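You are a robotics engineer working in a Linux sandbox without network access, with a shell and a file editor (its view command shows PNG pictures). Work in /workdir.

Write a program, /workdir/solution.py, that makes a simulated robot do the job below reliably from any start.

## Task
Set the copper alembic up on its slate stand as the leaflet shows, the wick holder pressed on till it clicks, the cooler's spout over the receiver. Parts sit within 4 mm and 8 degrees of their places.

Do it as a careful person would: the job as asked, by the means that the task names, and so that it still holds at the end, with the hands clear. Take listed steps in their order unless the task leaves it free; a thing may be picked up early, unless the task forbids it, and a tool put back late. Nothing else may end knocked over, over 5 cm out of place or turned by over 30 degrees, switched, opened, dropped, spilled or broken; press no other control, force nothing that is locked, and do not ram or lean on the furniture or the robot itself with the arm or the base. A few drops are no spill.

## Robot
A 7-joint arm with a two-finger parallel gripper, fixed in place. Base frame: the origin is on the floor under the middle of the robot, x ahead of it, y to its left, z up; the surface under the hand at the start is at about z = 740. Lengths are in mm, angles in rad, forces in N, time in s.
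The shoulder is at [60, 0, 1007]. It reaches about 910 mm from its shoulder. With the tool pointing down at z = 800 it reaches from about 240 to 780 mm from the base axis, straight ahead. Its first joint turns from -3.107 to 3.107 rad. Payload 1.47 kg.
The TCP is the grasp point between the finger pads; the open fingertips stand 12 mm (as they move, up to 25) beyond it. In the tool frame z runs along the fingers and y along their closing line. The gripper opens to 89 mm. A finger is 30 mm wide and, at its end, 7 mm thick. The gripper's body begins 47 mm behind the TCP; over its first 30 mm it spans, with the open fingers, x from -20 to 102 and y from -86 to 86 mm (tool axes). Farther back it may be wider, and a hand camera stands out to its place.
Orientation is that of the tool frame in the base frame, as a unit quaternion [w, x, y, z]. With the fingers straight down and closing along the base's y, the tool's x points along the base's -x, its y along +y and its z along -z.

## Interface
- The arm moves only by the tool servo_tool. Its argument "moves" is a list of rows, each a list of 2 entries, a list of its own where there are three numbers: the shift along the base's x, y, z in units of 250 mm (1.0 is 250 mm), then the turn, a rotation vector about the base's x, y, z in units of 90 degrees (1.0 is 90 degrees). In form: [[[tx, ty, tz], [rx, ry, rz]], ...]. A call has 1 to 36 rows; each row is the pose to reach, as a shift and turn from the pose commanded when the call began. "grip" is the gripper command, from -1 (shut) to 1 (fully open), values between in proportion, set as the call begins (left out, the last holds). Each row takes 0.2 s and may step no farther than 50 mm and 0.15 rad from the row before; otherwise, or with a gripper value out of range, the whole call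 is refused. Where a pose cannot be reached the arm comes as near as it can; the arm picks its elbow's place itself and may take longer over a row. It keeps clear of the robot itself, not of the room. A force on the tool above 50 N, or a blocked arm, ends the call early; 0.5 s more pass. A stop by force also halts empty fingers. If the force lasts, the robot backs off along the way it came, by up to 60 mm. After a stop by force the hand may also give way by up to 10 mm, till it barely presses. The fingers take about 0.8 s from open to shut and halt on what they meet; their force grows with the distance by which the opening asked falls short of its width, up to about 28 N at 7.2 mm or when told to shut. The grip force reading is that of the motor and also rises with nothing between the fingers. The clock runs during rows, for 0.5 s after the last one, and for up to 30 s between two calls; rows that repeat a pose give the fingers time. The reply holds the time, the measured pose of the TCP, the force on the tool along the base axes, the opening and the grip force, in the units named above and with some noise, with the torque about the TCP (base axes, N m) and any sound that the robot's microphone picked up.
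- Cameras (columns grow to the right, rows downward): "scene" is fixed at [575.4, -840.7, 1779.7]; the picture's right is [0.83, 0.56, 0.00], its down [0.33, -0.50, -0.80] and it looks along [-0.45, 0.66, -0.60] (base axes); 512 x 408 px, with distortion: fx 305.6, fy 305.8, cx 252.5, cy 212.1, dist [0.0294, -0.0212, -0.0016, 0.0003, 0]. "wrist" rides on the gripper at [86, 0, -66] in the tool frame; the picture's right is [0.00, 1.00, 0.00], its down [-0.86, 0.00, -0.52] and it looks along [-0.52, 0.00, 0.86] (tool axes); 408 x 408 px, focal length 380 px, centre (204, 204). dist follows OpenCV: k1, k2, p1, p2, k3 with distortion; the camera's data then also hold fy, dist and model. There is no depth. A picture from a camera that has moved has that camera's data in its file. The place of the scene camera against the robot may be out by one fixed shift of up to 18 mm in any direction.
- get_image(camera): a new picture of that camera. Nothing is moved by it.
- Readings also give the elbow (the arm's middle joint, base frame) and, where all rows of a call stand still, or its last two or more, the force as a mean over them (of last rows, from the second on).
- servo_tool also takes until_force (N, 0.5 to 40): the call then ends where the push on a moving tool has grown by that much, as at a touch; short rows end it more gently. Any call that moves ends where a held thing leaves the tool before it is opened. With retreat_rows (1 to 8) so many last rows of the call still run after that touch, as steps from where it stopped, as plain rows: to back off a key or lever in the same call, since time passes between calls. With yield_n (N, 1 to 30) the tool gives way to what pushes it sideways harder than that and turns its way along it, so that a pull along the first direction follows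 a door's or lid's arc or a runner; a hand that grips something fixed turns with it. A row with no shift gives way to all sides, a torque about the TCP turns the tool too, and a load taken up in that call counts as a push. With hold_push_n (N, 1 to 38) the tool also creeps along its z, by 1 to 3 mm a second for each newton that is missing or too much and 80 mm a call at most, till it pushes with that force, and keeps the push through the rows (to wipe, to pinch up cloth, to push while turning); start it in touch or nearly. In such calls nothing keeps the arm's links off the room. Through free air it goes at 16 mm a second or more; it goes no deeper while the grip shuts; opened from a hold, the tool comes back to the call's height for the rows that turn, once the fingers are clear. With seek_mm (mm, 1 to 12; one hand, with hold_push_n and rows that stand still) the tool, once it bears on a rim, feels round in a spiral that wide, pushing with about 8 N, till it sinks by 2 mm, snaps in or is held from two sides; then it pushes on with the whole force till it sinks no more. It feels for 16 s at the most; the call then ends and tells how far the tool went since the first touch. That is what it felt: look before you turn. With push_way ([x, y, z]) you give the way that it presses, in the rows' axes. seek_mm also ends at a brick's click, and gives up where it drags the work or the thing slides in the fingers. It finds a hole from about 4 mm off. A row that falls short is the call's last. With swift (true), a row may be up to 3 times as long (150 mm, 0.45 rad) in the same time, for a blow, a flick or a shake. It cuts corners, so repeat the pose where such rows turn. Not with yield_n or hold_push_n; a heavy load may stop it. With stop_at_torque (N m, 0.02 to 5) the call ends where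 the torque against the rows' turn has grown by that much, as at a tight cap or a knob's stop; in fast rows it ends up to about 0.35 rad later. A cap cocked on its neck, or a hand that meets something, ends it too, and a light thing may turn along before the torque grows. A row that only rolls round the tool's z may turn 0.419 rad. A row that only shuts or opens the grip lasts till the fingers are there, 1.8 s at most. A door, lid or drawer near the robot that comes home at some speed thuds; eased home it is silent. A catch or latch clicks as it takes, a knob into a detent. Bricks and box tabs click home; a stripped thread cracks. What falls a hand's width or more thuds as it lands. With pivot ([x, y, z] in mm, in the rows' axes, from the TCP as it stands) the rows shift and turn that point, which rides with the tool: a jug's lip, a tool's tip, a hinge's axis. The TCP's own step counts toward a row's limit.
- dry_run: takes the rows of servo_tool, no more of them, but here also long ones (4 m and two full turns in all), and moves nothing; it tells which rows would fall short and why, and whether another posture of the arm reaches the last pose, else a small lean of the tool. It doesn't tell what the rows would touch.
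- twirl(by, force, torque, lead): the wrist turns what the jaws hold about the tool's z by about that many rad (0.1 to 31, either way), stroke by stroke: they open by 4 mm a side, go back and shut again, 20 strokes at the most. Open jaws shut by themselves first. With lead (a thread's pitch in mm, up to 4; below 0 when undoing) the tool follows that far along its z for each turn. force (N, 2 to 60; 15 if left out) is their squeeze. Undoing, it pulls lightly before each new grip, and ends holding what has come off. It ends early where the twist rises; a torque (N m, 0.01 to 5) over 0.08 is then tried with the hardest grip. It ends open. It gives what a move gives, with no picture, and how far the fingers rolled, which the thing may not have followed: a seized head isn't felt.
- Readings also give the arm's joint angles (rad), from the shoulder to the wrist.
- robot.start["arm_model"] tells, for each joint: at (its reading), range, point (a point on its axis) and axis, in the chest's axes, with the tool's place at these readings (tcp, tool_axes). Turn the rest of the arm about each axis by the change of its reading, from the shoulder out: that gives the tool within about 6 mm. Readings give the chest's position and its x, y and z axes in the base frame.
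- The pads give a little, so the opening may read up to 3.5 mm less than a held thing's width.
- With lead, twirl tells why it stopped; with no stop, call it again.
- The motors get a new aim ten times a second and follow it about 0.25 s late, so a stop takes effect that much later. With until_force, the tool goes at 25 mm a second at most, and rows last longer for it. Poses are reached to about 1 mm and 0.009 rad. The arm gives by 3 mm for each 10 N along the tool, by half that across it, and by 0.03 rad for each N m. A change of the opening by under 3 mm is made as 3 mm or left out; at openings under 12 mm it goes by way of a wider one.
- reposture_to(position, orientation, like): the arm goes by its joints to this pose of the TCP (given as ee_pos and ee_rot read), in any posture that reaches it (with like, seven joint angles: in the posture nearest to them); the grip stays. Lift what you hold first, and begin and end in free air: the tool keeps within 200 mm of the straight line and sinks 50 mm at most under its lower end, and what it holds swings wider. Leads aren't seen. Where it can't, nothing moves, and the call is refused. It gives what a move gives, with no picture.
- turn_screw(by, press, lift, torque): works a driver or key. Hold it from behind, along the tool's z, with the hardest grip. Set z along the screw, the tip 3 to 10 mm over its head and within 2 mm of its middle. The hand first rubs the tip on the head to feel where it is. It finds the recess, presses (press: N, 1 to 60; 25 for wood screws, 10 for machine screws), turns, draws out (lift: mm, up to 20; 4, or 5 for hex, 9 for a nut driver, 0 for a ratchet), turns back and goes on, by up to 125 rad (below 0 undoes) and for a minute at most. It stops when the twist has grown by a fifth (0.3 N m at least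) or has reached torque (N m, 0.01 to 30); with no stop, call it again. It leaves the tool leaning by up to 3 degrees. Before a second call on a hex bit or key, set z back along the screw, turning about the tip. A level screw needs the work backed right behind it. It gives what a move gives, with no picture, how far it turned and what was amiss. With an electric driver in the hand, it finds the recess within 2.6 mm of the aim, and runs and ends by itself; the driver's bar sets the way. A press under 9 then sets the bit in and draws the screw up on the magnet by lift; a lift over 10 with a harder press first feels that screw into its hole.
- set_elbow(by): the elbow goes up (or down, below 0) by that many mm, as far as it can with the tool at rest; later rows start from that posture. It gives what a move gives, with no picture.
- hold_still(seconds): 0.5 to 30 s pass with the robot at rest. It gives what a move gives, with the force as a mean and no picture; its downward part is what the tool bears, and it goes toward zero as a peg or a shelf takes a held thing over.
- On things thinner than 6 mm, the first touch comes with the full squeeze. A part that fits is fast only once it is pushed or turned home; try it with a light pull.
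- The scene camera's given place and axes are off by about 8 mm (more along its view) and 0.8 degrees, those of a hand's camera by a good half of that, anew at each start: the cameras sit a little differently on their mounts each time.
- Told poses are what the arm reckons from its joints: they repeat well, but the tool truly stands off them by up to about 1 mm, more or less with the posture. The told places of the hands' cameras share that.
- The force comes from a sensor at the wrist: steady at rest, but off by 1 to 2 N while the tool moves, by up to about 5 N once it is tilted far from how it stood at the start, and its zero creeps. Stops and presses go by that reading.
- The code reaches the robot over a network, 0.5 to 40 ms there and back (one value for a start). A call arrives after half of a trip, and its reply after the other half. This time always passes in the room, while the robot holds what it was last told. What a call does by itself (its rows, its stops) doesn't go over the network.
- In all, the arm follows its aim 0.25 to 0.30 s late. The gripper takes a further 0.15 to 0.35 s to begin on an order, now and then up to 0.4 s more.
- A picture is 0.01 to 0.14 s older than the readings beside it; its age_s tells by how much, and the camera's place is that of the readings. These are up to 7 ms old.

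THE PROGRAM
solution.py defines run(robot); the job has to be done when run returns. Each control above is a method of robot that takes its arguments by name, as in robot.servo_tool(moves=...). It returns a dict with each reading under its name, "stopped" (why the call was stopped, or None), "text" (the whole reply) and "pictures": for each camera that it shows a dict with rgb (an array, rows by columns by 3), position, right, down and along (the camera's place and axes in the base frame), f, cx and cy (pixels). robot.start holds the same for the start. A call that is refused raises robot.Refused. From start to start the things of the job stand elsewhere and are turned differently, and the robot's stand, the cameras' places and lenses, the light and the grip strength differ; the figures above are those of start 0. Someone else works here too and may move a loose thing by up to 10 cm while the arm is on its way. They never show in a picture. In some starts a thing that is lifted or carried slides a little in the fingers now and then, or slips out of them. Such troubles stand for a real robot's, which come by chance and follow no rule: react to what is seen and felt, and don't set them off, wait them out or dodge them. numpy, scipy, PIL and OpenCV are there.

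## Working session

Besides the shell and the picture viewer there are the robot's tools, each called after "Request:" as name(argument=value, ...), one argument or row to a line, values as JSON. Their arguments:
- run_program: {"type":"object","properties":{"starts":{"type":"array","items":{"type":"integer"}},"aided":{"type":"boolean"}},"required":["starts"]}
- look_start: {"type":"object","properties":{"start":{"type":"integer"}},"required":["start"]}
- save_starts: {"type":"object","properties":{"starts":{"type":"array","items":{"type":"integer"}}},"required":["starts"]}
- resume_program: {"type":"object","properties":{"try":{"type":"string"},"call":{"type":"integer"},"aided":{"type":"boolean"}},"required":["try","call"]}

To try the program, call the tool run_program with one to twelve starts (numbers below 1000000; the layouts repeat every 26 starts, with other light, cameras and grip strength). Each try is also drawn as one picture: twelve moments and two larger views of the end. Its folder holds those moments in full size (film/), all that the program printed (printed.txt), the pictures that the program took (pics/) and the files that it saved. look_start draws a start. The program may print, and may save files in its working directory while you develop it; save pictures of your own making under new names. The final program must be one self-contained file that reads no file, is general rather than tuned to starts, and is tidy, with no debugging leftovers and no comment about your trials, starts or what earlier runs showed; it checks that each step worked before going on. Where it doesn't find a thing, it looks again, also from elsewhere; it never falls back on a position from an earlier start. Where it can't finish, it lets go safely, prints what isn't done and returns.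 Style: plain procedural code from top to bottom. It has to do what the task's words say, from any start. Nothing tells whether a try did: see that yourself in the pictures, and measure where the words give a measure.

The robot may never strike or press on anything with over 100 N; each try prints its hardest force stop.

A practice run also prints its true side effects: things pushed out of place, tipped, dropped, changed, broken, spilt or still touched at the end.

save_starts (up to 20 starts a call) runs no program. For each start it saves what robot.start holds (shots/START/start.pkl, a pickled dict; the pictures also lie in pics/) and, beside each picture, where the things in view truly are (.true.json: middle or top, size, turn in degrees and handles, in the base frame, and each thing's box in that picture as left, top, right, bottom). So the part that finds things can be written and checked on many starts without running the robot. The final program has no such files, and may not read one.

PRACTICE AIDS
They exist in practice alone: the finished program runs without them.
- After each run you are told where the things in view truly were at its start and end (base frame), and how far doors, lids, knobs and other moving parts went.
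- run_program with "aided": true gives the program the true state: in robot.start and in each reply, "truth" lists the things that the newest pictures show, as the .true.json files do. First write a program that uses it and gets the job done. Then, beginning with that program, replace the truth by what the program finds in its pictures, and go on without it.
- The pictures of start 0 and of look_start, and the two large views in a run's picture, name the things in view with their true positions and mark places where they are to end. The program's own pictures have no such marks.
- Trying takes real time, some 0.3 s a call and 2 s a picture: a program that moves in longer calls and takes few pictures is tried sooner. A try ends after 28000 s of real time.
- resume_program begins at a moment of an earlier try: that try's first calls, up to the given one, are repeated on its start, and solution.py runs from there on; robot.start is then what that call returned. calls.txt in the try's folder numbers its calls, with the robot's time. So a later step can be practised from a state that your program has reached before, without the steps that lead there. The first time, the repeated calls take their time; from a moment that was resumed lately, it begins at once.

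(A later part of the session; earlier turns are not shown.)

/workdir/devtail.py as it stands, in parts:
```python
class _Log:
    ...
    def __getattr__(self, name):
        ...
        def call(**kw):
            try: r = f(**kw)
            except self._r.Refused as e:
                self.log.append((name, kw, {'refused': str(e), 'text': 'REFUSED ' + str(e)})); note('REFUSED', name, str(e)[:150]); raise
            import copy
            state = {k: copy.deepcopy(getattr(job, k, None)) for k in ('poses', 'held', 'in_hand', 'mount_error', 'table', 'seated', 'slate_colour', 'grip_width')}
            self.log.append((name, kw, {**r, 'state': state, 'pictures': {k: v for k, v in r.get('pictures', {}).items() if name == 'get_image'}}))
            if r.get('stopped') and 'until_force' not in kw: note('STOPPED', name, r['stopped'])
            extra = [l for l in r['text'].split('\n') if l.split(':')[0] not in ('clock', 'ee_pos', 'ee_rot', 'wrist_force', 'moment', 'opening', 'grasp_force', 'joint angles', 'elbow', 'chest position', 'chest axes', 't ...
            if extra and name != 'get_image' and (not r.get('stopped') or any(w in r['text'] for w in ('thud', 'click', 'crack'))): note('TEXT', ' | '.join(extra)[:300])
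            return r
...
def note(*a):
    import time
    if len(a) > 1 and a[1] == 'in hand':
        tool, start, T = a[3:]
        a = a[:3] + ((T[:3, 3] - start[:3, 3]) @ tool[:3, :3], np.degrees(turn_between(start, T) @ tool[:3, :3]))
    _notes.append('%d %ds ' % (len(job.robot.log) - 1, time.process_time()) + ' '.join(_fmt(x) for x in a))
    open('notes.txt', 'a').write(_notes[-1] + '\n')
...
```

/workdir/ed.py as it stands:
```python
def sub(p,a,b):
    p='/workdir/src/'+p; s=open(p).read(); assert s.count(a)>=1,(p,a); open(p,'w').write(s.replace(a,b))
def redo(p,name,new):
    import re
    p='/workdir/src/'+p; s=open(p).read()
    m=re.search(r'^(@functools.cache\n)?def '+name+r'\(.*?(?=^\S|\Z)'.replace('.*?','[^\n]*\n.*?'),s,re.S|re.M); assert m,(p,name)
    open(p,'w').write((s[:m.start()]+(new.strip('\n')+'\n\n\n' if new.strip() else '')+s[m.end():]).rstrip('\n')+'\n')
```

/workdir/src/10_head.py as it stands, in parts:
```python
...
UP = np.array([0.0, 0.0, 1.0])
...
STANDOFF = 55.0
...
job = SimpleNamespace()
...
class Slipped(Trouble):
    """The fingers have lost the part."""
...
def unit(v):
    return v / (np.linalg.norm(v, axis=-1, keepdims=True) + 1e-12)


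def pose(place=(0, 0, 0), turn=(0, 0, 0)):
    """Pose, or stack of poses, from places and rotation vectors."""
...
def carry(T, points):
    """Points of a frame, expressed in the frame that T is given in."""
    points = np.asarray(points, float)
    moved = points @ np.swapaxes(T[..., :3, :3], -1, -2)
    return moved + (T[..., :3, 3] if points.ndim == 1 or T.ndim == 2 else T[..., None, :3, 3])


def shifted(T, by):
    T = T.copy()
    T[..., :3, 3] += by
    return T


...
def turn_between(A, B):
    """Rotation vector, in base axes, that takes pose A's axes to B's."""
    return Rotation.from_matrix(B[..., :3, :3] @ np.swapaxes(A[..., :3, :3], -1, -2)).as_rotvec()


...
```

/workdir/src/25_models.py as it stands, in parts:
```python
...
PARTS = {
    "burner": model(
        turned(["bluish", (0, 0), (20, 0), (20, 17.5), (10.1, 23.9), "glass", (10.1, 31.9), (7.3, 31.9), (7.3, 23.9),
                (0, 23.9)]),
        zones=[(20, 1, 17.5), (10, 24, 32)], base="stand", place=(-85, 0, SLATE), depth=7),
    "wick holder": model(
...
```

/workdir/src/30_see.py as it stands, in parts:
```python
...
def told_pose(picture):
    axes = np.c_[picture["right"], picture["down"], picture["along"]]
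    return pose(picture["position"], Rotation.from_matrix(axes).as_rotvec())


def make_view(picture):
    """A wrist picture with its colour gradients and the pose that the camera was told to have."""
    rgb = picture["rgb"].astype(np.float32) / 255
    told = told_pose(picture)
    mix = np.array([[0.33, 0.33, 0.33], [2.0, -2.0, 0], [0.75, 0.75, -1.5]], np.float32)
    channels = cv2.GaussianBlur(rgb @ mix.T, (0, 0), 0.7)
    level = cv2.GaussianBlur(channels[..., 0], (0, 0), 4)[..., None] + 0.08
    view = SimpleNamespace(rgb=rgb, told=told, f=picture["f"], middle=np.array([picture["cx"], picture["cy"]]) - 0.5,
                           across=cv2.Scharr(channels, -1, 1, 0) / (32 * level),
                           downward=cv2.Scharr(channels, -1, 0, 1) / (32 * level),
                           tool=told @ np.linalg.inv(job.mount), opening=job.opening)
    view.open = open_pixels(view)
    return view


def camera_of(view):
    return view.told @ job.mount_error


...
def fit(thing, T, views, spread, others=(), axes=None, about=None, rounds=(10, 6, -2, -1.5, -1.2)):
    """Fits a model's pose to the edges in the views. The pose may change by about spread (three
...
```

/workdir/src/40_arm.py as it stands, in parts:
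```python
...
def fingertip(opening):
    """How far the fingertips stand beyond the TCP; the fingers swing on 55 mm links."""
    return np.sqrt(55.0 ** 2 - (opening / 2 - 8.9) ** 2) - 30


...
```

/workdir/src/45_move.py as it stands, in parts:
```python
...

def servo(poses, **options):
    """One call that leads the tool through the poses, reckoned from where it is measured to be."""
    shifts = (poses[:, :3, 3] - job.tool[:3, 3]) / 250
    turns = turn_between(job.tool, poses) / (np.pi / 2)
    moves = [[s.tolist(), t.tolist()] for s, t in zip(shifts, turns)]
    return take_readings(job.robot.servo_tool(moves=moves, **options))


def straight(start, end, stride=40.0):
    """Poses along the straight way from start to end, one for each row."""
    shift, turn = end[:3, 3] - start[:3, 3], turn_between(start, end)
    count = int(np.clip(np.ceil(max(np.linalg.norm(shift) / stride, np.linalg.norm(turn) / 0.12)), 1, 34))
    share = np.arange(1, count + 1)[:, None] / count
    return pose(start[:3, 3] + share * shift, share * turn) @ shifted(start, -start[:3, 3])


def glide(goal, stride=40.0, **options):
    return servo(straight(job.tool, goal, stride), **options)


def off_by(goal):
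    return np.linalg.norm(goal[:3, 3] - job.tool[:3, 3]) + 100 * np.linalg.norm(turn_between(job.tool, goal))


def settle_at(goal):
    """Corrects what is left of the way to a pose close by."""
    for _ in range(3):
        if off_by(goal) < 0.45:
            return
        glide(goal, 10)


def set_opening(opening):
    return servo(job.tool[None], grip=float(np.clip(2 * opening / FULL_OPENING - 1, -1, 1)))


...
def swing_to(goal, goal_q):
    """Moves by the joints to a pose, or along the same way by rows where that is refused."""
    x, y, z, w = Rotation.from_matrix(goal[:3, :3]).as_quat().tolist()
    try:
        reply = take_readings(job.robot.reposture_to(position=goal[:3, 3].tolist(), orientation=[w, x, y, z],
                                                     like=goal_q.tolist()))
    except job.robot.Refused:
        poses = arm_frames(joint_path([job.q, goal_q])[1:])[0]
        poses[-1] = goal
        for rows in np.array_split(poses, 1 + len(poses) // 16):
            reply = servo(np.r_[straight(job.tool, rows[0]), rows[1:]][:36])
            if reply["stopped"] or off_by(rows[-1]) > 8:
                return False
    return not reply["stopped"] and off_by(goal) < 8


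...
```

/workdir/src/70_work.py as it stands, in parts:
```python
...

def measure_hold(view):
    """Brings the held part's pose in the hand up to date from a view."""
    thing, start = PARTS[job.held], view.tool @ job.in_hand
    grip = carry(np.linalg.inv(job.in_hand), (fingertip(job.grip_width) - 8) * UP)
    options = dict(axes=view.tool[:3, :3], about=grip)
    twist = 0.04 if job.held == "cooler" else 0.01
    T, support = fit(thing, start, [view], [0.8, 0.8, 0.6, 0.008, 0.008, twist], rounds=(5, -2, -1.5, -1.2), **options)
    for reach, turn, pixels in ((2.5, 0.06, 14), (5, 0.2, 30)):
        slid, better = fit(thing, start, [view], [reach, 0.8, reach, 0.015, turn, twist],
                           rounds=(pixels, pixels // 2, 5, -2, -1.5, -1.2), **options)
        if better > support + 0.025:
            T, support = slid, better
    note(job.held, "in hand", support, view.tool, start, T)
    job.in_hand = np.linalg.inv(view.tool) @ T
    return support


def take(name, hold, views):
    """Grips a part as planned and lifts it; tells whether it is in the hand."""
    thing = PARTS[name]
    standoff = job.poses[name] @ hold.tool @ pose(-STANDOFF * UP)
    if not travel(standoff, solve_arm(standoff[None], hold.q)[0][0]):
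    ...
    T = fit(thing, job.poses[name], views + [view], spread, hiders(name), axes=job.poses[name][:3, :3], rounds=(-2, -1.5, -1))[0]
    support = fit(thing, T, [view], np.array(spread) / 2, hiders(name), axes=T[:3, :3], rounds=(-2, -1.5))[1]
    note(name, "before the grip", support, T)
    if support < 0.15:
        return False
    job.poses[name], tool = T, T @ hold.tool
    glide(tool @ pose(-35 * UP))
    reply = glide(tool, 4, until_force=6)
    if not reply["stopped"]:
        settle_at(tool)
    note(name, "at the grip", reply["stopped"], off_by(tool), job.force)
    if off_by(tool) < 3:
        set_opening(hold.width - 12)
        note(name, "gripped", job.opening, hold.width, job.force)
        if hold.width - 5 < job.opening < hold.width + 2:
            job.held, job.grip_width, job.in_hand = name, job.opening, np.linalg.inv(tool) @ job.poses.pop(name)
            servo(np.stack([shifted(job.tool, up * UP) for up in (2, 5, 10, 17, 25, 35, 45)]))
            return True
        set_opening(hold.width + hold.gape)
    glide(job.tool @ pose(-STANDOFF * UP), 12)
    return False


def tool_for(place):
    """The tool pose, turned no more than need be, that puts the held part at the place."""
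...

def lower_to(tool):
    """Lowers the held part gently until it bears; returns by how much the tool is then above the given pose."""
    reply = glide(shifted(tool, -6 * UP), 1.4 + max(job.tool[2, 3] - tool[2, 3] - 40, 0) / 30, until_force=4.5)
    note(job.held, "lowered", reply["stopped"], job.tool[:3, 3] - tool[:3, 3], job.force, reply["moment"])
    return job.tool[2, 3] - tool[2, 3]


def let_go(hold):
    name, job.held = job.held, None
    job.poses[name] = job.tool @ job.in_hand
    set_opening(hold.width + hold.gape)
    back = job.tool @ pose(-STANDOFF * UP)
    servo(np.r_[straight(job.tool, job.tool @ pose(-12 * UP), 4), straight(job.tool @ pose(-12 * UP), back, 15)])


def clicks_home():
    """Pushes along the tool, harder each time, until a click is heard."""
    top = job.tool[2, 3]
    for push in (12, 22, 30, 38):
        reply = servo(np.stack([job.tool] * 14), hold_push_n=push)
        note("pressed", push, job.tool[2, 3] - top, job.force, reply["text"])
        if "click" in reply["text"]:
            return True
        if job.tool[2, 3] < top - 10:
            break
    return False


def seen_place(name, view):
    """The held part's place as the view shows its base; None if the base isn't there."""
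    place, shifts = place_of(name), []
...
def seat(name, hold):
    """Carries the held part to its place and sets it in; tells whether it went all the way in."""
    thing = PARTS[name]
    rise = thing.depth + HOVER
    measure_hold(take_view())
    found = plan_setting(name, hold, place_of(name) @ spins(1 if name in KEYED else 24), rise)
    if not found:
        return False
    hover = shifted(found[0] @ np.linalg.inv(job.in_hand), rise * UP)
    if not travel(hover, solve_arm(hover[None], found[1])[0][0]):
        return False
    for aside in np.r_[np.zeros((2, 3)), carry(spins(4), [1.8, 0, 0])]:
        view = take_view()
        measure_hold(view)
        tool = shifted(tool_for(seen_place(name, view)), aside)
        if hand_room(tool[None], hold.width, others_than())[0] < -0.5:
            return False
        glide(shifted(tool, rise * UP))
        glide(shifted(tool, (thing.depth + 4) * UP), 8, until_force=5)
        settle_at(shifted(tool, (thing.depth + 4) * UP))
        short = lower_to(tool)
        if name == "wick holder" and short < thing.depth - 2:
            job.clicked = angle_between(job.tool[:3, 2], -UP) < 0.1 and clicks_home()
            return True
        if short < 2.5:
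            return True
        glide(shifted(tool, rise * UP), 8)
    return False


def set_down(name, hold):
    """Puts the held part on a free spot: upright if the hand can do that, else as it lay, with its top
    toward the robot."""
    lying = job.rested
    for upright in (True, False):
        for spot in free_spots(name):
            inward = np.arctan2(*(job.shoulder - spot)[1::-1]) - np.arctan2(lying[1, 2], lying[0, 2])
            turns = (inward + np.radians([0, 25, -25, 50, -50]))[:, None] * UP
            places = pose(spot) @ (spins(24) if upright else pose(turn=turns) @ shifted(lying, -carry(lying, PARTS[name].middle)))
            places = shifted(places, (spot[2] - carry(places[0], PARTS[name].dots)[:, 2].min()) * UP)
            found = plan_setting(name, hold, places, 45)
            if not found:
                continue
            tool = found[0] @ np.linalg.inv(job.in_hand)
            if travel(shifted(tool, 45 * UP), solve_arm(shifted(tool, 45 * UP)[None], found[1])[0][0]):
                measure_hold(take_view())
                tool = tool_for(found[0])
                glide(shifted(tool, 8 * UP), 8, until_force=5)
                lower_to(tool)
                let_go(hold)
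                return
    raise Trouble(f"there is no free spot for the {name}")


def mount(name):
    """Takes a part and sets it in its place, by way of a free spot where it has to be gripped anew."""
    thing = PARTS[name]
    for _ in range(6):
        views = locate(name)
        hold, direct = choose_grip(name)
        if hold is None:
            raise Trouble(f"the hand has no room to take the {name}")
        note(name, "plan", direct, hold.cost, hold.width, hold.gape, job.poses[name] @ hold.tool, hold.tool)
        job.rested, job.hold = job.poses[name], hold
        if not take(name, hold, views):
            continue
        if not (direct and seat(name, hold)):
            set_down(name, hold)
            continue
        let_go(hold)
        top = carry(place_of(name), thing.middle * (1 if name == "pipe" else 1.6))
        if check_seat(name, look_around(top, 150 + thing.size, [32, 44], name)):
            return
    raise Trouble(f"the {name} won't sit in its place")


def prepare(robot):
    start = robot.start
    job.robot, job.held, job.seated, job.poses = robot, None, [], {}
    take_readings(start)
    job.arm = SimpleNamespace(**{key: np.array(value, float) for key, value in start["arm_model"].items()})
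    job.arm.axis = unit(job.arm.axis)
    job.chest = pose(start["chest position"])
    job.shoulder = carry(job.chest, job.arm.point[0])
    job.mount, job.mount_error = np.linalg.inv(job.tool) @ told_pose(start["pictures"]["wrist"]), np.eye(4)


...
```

View /workdir/v/a.png

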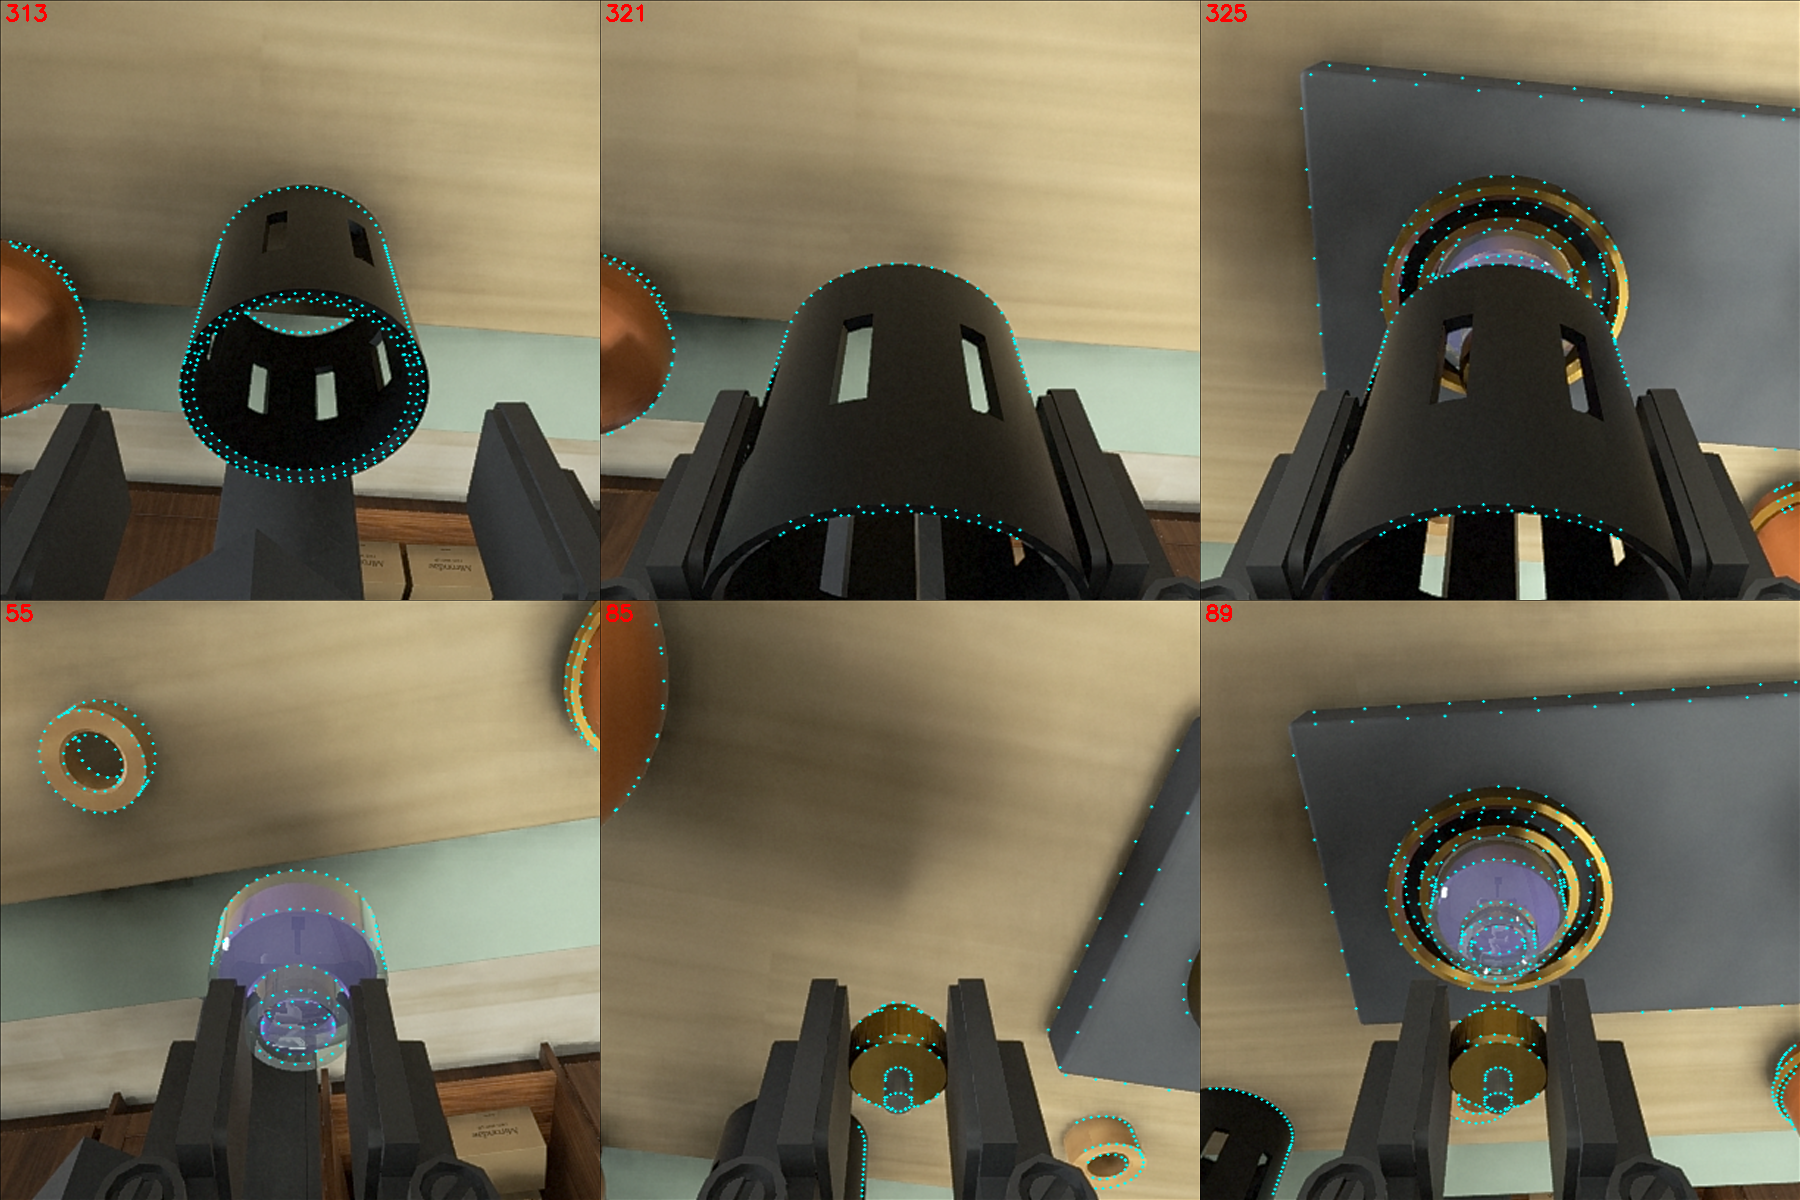

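```bash
cd /workdir; python3 - <<'E'
from ed import *
sub('30_see.py','''    told = told_pose(picture)
''','''    tool = told_pose(picture) @ np.linalg.inv(job.mount)
    tool[:3, 3] = job.tool[:3, 3]
''')
sub('30_see.py','rgb=rgb, told=told, f=','rgb=rgb, f=')
sub('30_see.py','tool=told @ np.linalg.inv(job.mount), opening','tool=tool, opening')
sub('30_see.py','view.told @ job.mount_error','view.tool @ job.mount @ job.mount_error')
sub('30_see.py','and the pose that the camera was told to have','and the pose that the tool had')
redo('45_move.py','take_readings','''
def take_readings(reply, aim=None):
    """Notes a reply's readings and the pose that the arm is now told to hold; raises Slipped if the part is gone."""
    w, x, y, z = reply["ee_rot"]
    job.tool = pose(reply["ee_pos"], Rotation.from_quat([x, y, z, w]).as_rotvec())
    job.aim = job.tool if aim is None or off_by(aim) > 12 else aim
    job.q = np.array(reply["joint angles"], float)
    job.opening = reply["opening"]
    job.force = np.array(reply["wrist_force"], float)
    if job.held and job.opening < job.grip_width - 6:
        name, job.held = job.held, None
        job.poses[name] = job.tool @ job.in_hand
        raise Slipped(f"the {name} slipped out of the fingers")
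    return reply
''')
redo('45_move.py','servo','''
def servo(poses, **options):
    """One call that leads the tool through the poses."""
    shifts = (poses[:, :3, 3] - job.aim[:3, 3]) / 250
    turns = turn_between(job.aim, poses) / (np.pi / 2)
    reply = job.robot.servo_tool(moves=[[s.tolist(), t.tolist()] for s, t in zip(shifts, turns)], **options)
    aim = poses[-1]
    if reply["stopped"]:
        corners = np.r_[job.aim[None], poses]
        line = np.concatenate([straight(a, b, 0.2) for a, b in zip(corners, corners[1:])])
        aim = line[np.linalg.norm(line[:, :3, 3] - reply["ee_pos"], axis=1).argmin()]
    return take_readings(reply, aim)
''')
sub('45_move.py','straight(job.tool, goal, stride)','straight(job.aim, goal, stride)')
sub('45_move.py','straight(job.tool, rows[0])','straight(job.aim, rows[0])')
redo('45_move.py','settle_at','')
sub('45_move.py','servo(job.tool[None], grip','servo(job.aim[None], grip')
sub('45_move.py','''        reply = take_readings(job.robot.reposture_to(position=goal[:3, 3].tolist(), orientation=[w, x, y, z],
                                                     like=goal_q.tolist()))
''','''        reply = job.robot.reposture_to(position=goal[:3, 3].tolist(), orientation=[w, x, y, z], like=goal_q.tolist())
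        take_readings(reply, None if reply["stopped"] else goal)
''')
redo('70_work.py','measure_hold','''
def measure_hold(view):
    """Brings the held part's pose in the hand up to date from a view. Between the pads it can only
    have slid, most likely downward, and swung about the closing line."""
    thing, start = PARTS[job.held], view.tool @ job.in_hand
    closing = view.tool[:3, 1]
    level = unit(np.cross(closing, -UP))
    options = dict(axes=np.c_[level, closing, np.cross(level, closing)],
                   about=carry(np.linalg.inv(job.in_hand), (fingertip(job.grip_width) - 8) * UP))
    twist = 0.03 if job.held == "cooler" else 0.005
    aside = 0.3 + np.linalg.norm(job.last_down - UP @ view.tool[:3, :3]) / 2
    T, support = fit(thing, start, [view], [0.4, 0.6, 0.4, 0.005, 0.005, twist], rounds=(4, -2, -1.5, -1.2), **options)
    for slide, swing, pixels in ((3, 0.02, 16), (4, 0.08, 24), (7, 0.25, 40)):
        slid, better = fit(thing, start, [view], [aside * slide, 0.6, slide, 0.01, swing, twist],
                           rounds=(pixels, pixels // 2, 5, -2, -1.5, -1.2), **options)
        if better > support + 0.03:
            T, support = slid, better
    note(job.held, "in hand", support, view.tool, start, T)
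    job.in_hand, job.last_down = np.linalg.inv(view.tool) @ T, UP @ view.tool[:3, :3]
    return support
''')
sub('70_work.py','''    if not reply["stopped"]:
        settle_at(tool)
''','')
sub('70_work.py','''            job.held, job.grip_width, job.in_hand = name, job.opening, np.linalg.inv(tool) @ job.poses.pop(name)
            servo(np.stack([shifted(job.tool, up * UP)''','''            job.held, job.grip_width, job.last_down = name, job.opening, UP @ job.tool[:3, :3]
            job.in_hand = np.linalg.inv(job.tool) @ job.poses.pop(name)
            job.in_hand[1, 3] = np.linalg.inv(hold.tool)[1, 3]
            servo(np.stack([shifted(job.aim, up * UP)''')
sub('70_work.py','glide(job.tool @ pose(-STANDOFF * UP), 12)','glide(job.aim @ pose(-STANDOFF * UP), 12)')
redo('70_work.py','lower_to','''
def lower_to(tool, depth):
    """Lowers the held part gently until it bears, and urges it on once it has entered by some of the depth.
    Returns by how much the tool is then above the given pose."""
    glide(shifted(tool, (depth + 4) * UP), 8, until_force=5)
    foot = job.in_hand[:3, 3]
    goal = shifted(tool, (carry(job.aim, foot) - carry(job.tool, foot)) * [0.5, 0.5, 0] - 7 * UP)
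    glide(shifted(goal, (job.aim[2, 3] - goal[2, 3]) * UP))
    for push in (4.5, 7, 10):
        reply = glide(goal, 1.4 + max(job.tool[2, 3] - tool[2, 3] - 40, 0) / 30, until_force=push)
        short = job.tool[2, 3] - tool[2, 3]
        note(job.held, "lowered", reply["stopped"], job.tool[:3, 3] - tool[:3, 3], job.force, reply["moment"])
        if short < 1 or short > depth + 0.5 or not reply["stopped"]:
            break
    return short
''')
redo('70_work.py','let_go','''
def let_go(hold):
    name, job.held = job.held, None
    job.poses[name] = job.tool @ job.in_hand
    set_opening(hold.width + hold.gape)
    servo(np.stack([job.aim @ pose(-back * UP) for back in (3, 7, 12, 20, 30, 42, STANDOFF)]))
''')
redo('70_work.py','clicks_home','''
def clicks_home():
    """Pushes along the tool, harder each time, until a click is heard; then eases off."""
    start, clicked = job.aim, False
    for push in (10, 16, 22, 28, 33, 38):
        reply = servo(np.stack([job.aim] * 12), hold_push_n=push)
        job.aim = shifted(start, (job.tool[2, 3] - start[2, 3] + 0.3 * -job.force[2]) * UP)
        note("pressed", push, job.tool[:3, 3] - start[:3, 3], job.force, reply.get("heard"))
        clicked = "snap" in reply["text"] or "click" in reply["text"]
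        if clicked or job.tool[2, 3] < start[2, 3] - 10:
            break
    glide(shifted(start, (job.tool[2, 3] - start[2, 3]) * UP))
    note("eased", job.tool[:3, 3] - start[:3, 3], job.force)
    return clicked
''')
sub('70_work.py','''        glide(shifted(tool, (thing.depth + 4) * UP), 8, until_force=5)
        settle_at(shifted(tool, (thing.depth + 4) * UP))
        short = lower_to(tool)
''','''        short = lower_to(tool, thing.depth)
''')
sub('70_work.py','''                tool = tool_for(found[0])
                glide(shifted(tool, 8 * UP), 8, until_force=5)
                lower_to(tool)
''','''                lower_to(tool_for(found[0]), 0)
''')
sub('70_work.py','for _ in range(6):','for _ in range(3):')
sub('25_models.py','(10, 24, 32)','(11, 24, 32)')
E
python3 - <<'E'
s=open('/workdir/devtail.py').read()
s=s.replace("'chest axes', 'taken')]","'chest axes', 'taken', 'mean force') and not l.startswith('joints allow')]")
s=s.replace("('thud', 'click', 'crack')","('heard',)")
open('/workdir/devtail.py','w').write(s)
E
./build.sh
```

```text
1729 solution.py
```

Request:
run_program(
  starts=[0,9,25],
  aided=true,
)

```text
start 0: the program crashed; ended at 232 s after 160 calls; force stops 0; side effects: alembic burner is still touched; alembic wick is still touched; picture: runs/012_start0/film.png
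truly, at the start (base frame, mm): glass spirit burner middle [271.0, 270.0, 768.0], turned -122.0 degrees; slotted iron stove middle [150.0, 402.0, 784.0], turned -57.0 degrees; round copper boiler middle [202.0, 621.0, 793.0], turned -102.0 degrees; copper herb column middle [334.0, 222.0, 781.0], turned 41.0 degrees; packed herb insert middle [248.0, 472.0, 778.0], turned -10.0 degrees; copper onion dome middle [338.0, 542.0, 785.0], turned -136.0 degrees; blue banded receiver middle [406.0, 160.0, 777.0], turned -46.0 degrees; spouted copper cooler middle [607.0, 259.0, 789.0], turned 160.0 degrees; copper cooling coil middle [606.0, 106.0, 804.0], turned 87.0 degrees; swan neck pipe middle [474.0, 410.0, 817.0], turned -45.0 degrees; brass wick holder middle [537.0, 176.0, 763.0], turned 96.0 degrees; slate alembic stand middle [403.0, 347.0, 801.0], turned -45.0 degrees; alembic parts board middle [396.0, 340.0, 789.0], turned -45.0 degrees
truly, at the end (base frame, mm): glass spirit burner middle [342.0, 408.0, 786.0], turned -123.0 degrees; slotted iron stove middle [150.0, 402.0, 784.0], turned -57.0 degrees; round copper boiler middle [202.0, 621.0, 793.0], turned -102.0 degrees; copper herb column middle [334.0, 222.0, 781.0], turned 41.0 degrees; packed herb insert middle [248.0, 472.0, 778.0], turned -10.0 degrees; blue banded receiver middle [406.0, 160.0, 777.0], turned -46.0 degrees; spouted copper cooler middle [607.0, 259.0, 789.0], turned 160.0 degrees; copper cooling coil middle [606.0, 106.0, 804.0], turned 87.0 degrees; swan neck pipe middle [474.0, 410.0, 817.0], turned -45.0 degrees; brass wick holder middle [343.0, 408.0, 808.0], turned 125.0 degrees; slate alembic stand middle [403.0, 347.0, 801.0], turned -45.0 degrees; alembic parts board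 middle [396.0, 340.0, 789.0], turned -45.0 degrees; alembic leaflet middle [643.0, 554.0, 873.0], turned -32.0 degrees
Traceback (most recent call last):
  File "solution.py", line 1728, in run
    try: _run(L)
         ~~~~^^^
  File "solution.py", line 1684, in run
    mount(name)
    ~~~~~^^^^^^
  File "solution.py", line 1656, in mount
    if not (direct and seat(name, hold)):
                       ~~~~^^^^^^^^^^^^
  File "solution.py", line 1614, in seat
    job.clicked = angle_between(job.tool[:3, 2], -UP) < 0.1 and clicks_home()
                                                                ~~~~~~~~~~~^^
  File "solution.py", line 1578, in clicks_home
    note("eased", job.tool[:3, 3] - start[:3, 3], job.force)
    ~~~~^^^^^^^^^^^^^^^^^^^^^^^^^^^^^^^^^^^^^^^^^^^^^^^^^^^^
  File "solution.py", line 1719, in note
    if len(a) > 1 and a[1] == 'in hand':
                      ^^^^^^^^^^^^^^^^^
ValueError: The truth value of an array with more than one element is ambiguous. Use a.any() or a.all()

start 9: the program crashed; ended at 144 s after 91 calls; force stops 0; side effects: alembic burner is still touched; alembic wick is still touched; picture: runs/012_start9/film.png
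truly, at the start (base frame, mm): glass spirit burner middle [439.0, 243.0, 768.0], turned 75.0 degrees; slotted iron stove middle [333.0, 373.0, 784.0], turned 110.0 degrees; round copper boiler middle [398.0, 552.0, 793.0], turned -71.0 degrees; copper herb column middle [541.0, 203.0, 781.0], turned 83.0 degrees; packed herb insert middle [579.0, 490.0, 778.0], turned -155.0 degrees; copper onion dome middle [254.0, 428.0, 785.0], turned -58.0 degrees; blue banded receiver middle [672.0, 85.0, 777.0], turned -145.0 degrees; spouted copper cooler middle [816.0, 209.0, 789.0], turned -110.0 degrees; copper cooling coil middle [767.0, 87.0, 804.0], turned -135.0 degrees; swan neck pipe middle [650.0, 375.0, 817.0], turned -45.0 degrees; brass wick holder middle [427.0, 439.0, 763.0], turned -180.0 degrees; slate alembic stand middle [580.0, 311.0, 801.0], turned -45.0 degrees; alembic parts board middle [573.0, 304.0, 789.0], turned -45.0 degrees
truly, at the end (base frame, mm): glass spirit burner middle [519.0, 371.0, 786.0], turned 90.0 degrees; slotted iron stove middle [333.0, 373.0, 784.0], turned 110.0 degrees; copper herb column middle [541.0, 203.0, 781.0], turned 83.0 degrees; packed herb insert middle [579.0, 490.0, 778.0], turned -155.0 degrees; copper onion dome middle [254.0, 428.0, 785.0], turned -58.0 degrees; blue banded receiver middle [672.0, 85.0, 777.0], turned -145.0 degrees; spouted copper cooler middle [816.0, 210.0, 789.0], turned -110.0 degrees; copper cooling coil middle [767.0, 87.0, 804.0], turned -135.0 degrees; swan neck pipe middle [650.0, 375.0, 817.0], turned -45.0 degrees; brass wick holder middle [519.0, 372.0, 807.0], turned 166.0 degrees; slate alembic stand middle [580.0, 311.0, 801.0], turned -45.0 degrees; alembic parts board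 middle [573.0, 304.0, 789.0], turned -45.0 degrees; alembic leaflet middle [737.0, 586.0, 873.0], turned -34.0 degrees
Traceback (most recent call last):
  File "solution.py", line 1728, in run
    try: _run(L)
         ~~~~^^^
  File "solution.py", line 1684, in run
    mount(name)
    ~~~~~^^^^^^
  File "solution.py", line 1656, in mount
    if not (direct and seat(name, hold)):
                       ~~~~^^^^^^^^^^^^
  File "solution.py", line 1614, in seat
    job.clicked = angle_between(job.tool[:3, 2], -UP) < 0.1 and clicks_home()
                                                                ~~~~~~~~~~~^^
  File "solution.py", line 1578, in clicks_home
    note("eased", job.tool[:3, 3] - start[:3, 3], job.force)
    ~~~~^^^^^^^^^^^^^^^^^^^^^^^^^^^^^^^^^^^^^^^^^^^^^^^^^^^^
  File "solution.py", line 1719, in note
    if len(a) > 1 and a[1] == 'in hand':
                      ^^^^^^^^^^^^^^^^^
ValueError: The truth value of an array with more than one element is ambiguous. Use a.any() or a.all()

start 25: the program crashed; ended at 186 s after 133 calls; force stops 0; side effects: alembic burner is still touched; alembic wick is still touched; picture: runs/012_start25/film.png
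truly, at the start (base frame, mm): glass spirit burner middle [390.0, 227.0, 768.0], turned -47.0 degrees; slotted iron stove middle [268.0, 356.0, 784.0], turned -151.0 degrees; round copper boiler middle [325.0, 570.0, 793.0], turned -129.0 degrees; copper herb column middle [363.0, 443.0, 781.0], turned -45.0 degrees; packed herb insert middle [495.0, 458.0, 778.0], turned 103.0 degrees; blue banded receiver middle [518.0, 132.0, 777.0], turned 148.0 degrees; spouted copper cooler middle [736.0, 223.0, 789.0], turned -97.0 degrees; copper cooling coil middle [702.0, 56.0, 804.0], turned 75.0 degrees; swan neck pipe middle [580.0, 375.0, 817.0], turned -45.0 degrees
truly, at the end (base frame, mm): glass spirit burner middle [449.0, 372.0, 786.0], turned -38.0 degrees; slotted iron stove middle [268.0, 356.0, 784.0], turned -151.0 degrees; round copper boiler middle [325.0, 570.0, 793.0], turned -129.0 degrees; copper herb column middle [363.0, 443.0, 781.0], turned -45.0 degrees; packed herb insert middle [496.0, 458.0, 778.0], turned 103.0 degrees; copper onion dome middle [408.0, 513.0, 785.0], turned 138.0 degrees; blue banded receiver middle [518.0, 132.0, 777.0], turned 148.0 degrees; spouted copper cooler middle [736.0, 223.0, 789.0], turned -97.0 degrees; copper cooling coil middle [702.0, 56.0, 804.0], turned 75.0 degrees; swan neck pipe middle [580.0, 375.0, 817.0], turned -45.0 degrees; brass wick holder middle [449.0, 372.0, 807.0], turned 117.0 degrees; slate alembic stand middle [509.0, 312.0, 801.0], turned -45.0 degrees; alembic parts board middle [502.0, 304.0, 789.0], turned -45.0 degrees; alembic leaflet middle [757.0, 557.0, 873.0], turned -60.0 degrees
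Traceback (most recent call last):
  File "solution.py", line 1728, in run
    try: _run(L)
         ~~~~^^^
  File "solution.py", line 1684, in run
    mount(name)
    ~~~~~^^^^^^
  File "solution.py", line 1656, in mount
    if not (direct and seat(name, hold)):
                       ~~~~^^^^^^^^^^^^
  File "solution.py", line 1614, in seat
    job.clicked = angle_between(job.tool[:3, 2], -UP) < 0.1 and clicks_home()
                                                                ~~~~~~~~~~~^^
  File "solution.py", line 1578, in clicks_home
    note("eased", job.tool[:3, 3] - start[:3, 3], job.force)
    ~~~~^^^^^^^^^^^^^^^^^^^^^^^^^^^^^^^^^^^^^^^^^^^^^^^^^^^^
  File "solution.py", line 1719, in note
    if len(a) > 1 and a[1] == 'in hand':
                      ^^^^^^^^^^^^^^^^^
ValueError: The truth value of an array with more than one element is ambiguous. Use a.any() or a.all()
```

```bash
cd /workdir && ls && wc -l src/* && cat devtail.py build.sh nt.sh
```

```text
base.py
build.sh
calls.py
collect_body.py
crops.py
dev.py
devtail.py
ed.py
gt.py
mosaic.py
nt.sh
pics
runs
shapefit.py
shots
show.py
solution.py
src
start0
t1.py
t2.py
tab.py
testfind.py
v
  101 src/10_head.py
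  204 src/20_shapes.py
   88 src/25_models.py
  191 src/30_see.py
  286 src/35_find.py
  125 src/40_arm.py
  129 src/45_move.py
  170 src/50_look.py
  172 src/60_plan.py
  213 src/70_work.py
 1679 total


class _Log:
    def __init__(self, robot):
        self._r = robot; self.start = robot.start; self.Refused = robot.Refused; self.log = [('start', {}, robot.start)]
    def __getattr__(self, name):
        f = getattr(self._r, name)
        def call(**kw):
            try: r = f(**kw)
            except self._r.Refused as e:
                self.log.append((name, kw, {'refused': str(e), 'text': 'REFUSED ' + str(e)})); note('REFUSED', name, str(e)[:150]); raise
            import copy
            state = {k: copy.deepcopy(getattr(job, k, None)) for k in ('poses', 'held', 'in_hand', 'mount_error', 'table', 'seated', 'slate_colour', 'grip_width')}
            self.log.append((name, kw, {**r, 'state': state, 'pictures': {k: v for k, v in r.get('pictures', {}).items() if name == 'get_image'}}))
            if r.get('stopped') and 'until_force' not in kw: note('STOPPED', name, r['stopped'])
            extra = [l for l in r['text'].split('\n') if l.split(':')[0] not in ('clock', 'ee_pos', 'ee_rot', 'wrist_force', 'moment', 'opening', 'grasp_force', 'joint angles', 'elbow', 'chest position', 'chest axes', 'taken', 'mean force') and not l.startswith('joints allow')]
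            if extra and name != 'get_image' and (not r.get('stopped') or any(w in r['text'] for w in ('heard',))): note('TEXT', ' | '.join(extra)[:300])
            return r
        return call
_notes = []
def _fmt(a):
    if isinstance(a, np.ndarray) and a.shape == (4, 4): return '<%s t%.1f>' % (_fmt(a[:3, 3]), tilt_of(a))
    if isinstance(a, (np.ndarray, list, tuple)): return '[' + ' '.join(_fmt(x) for x in a) + ']'
    if isinstance(a, (float, np.floating)): return '%.2f' % a if abs(a) < 5 else '%.1f' % a
    return str(a)[:160].replace('\n', '|')
def note(*a):
    import time
    if len(a) > 1 and a[1] == 'in hand':
        tool, start, T = a[3:]
        a = a[:3] + ((T[:3, 3] - start[:3, 3]) @ tool[:3, :3], np.degrees(turn_between(start, T) @ tool[:3, :3]))
    _notes.append('%d %ds ' % (len(job.robot.log) - 1, time.process_time()) + ' '.join(_fmt(x) for x in a))
    open('notes.txt', 'a').write(_notes[-1] + '\n')
_run = run
def run(robot):
    import pickle
    L = _Log(robot)
    try: _run(L)
    finally: pickle.dump(L.log, open('log.pkl', 'wb'))
#!/bin/bash
cd /workdir; python3 - <<'P'
import glob
s='\n\n\n'.join(open(f).read().strip('\n') for f in sorted(glob.glob('src/*.py')))+'\n'
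open('solution.py','w').write(s+open('devtail.py').read())
P
python3 -m pyflakes solution.py 2>/dev/null; python3 -c "import ast;ast.parse(open('/workdir/solution.py').read())"; wc -l solution.py
#!/bin/bash
grep -v 'TEXT \(mean force: [^|]*| \)\?joints allow[^|]*$' runs/$1/notes.txt | sed 's/stopped in row \([0-9]*\):.*tool got/row\1/; s/joints allow a turn[^|]*//; s/ [0-9]*s / /'
```

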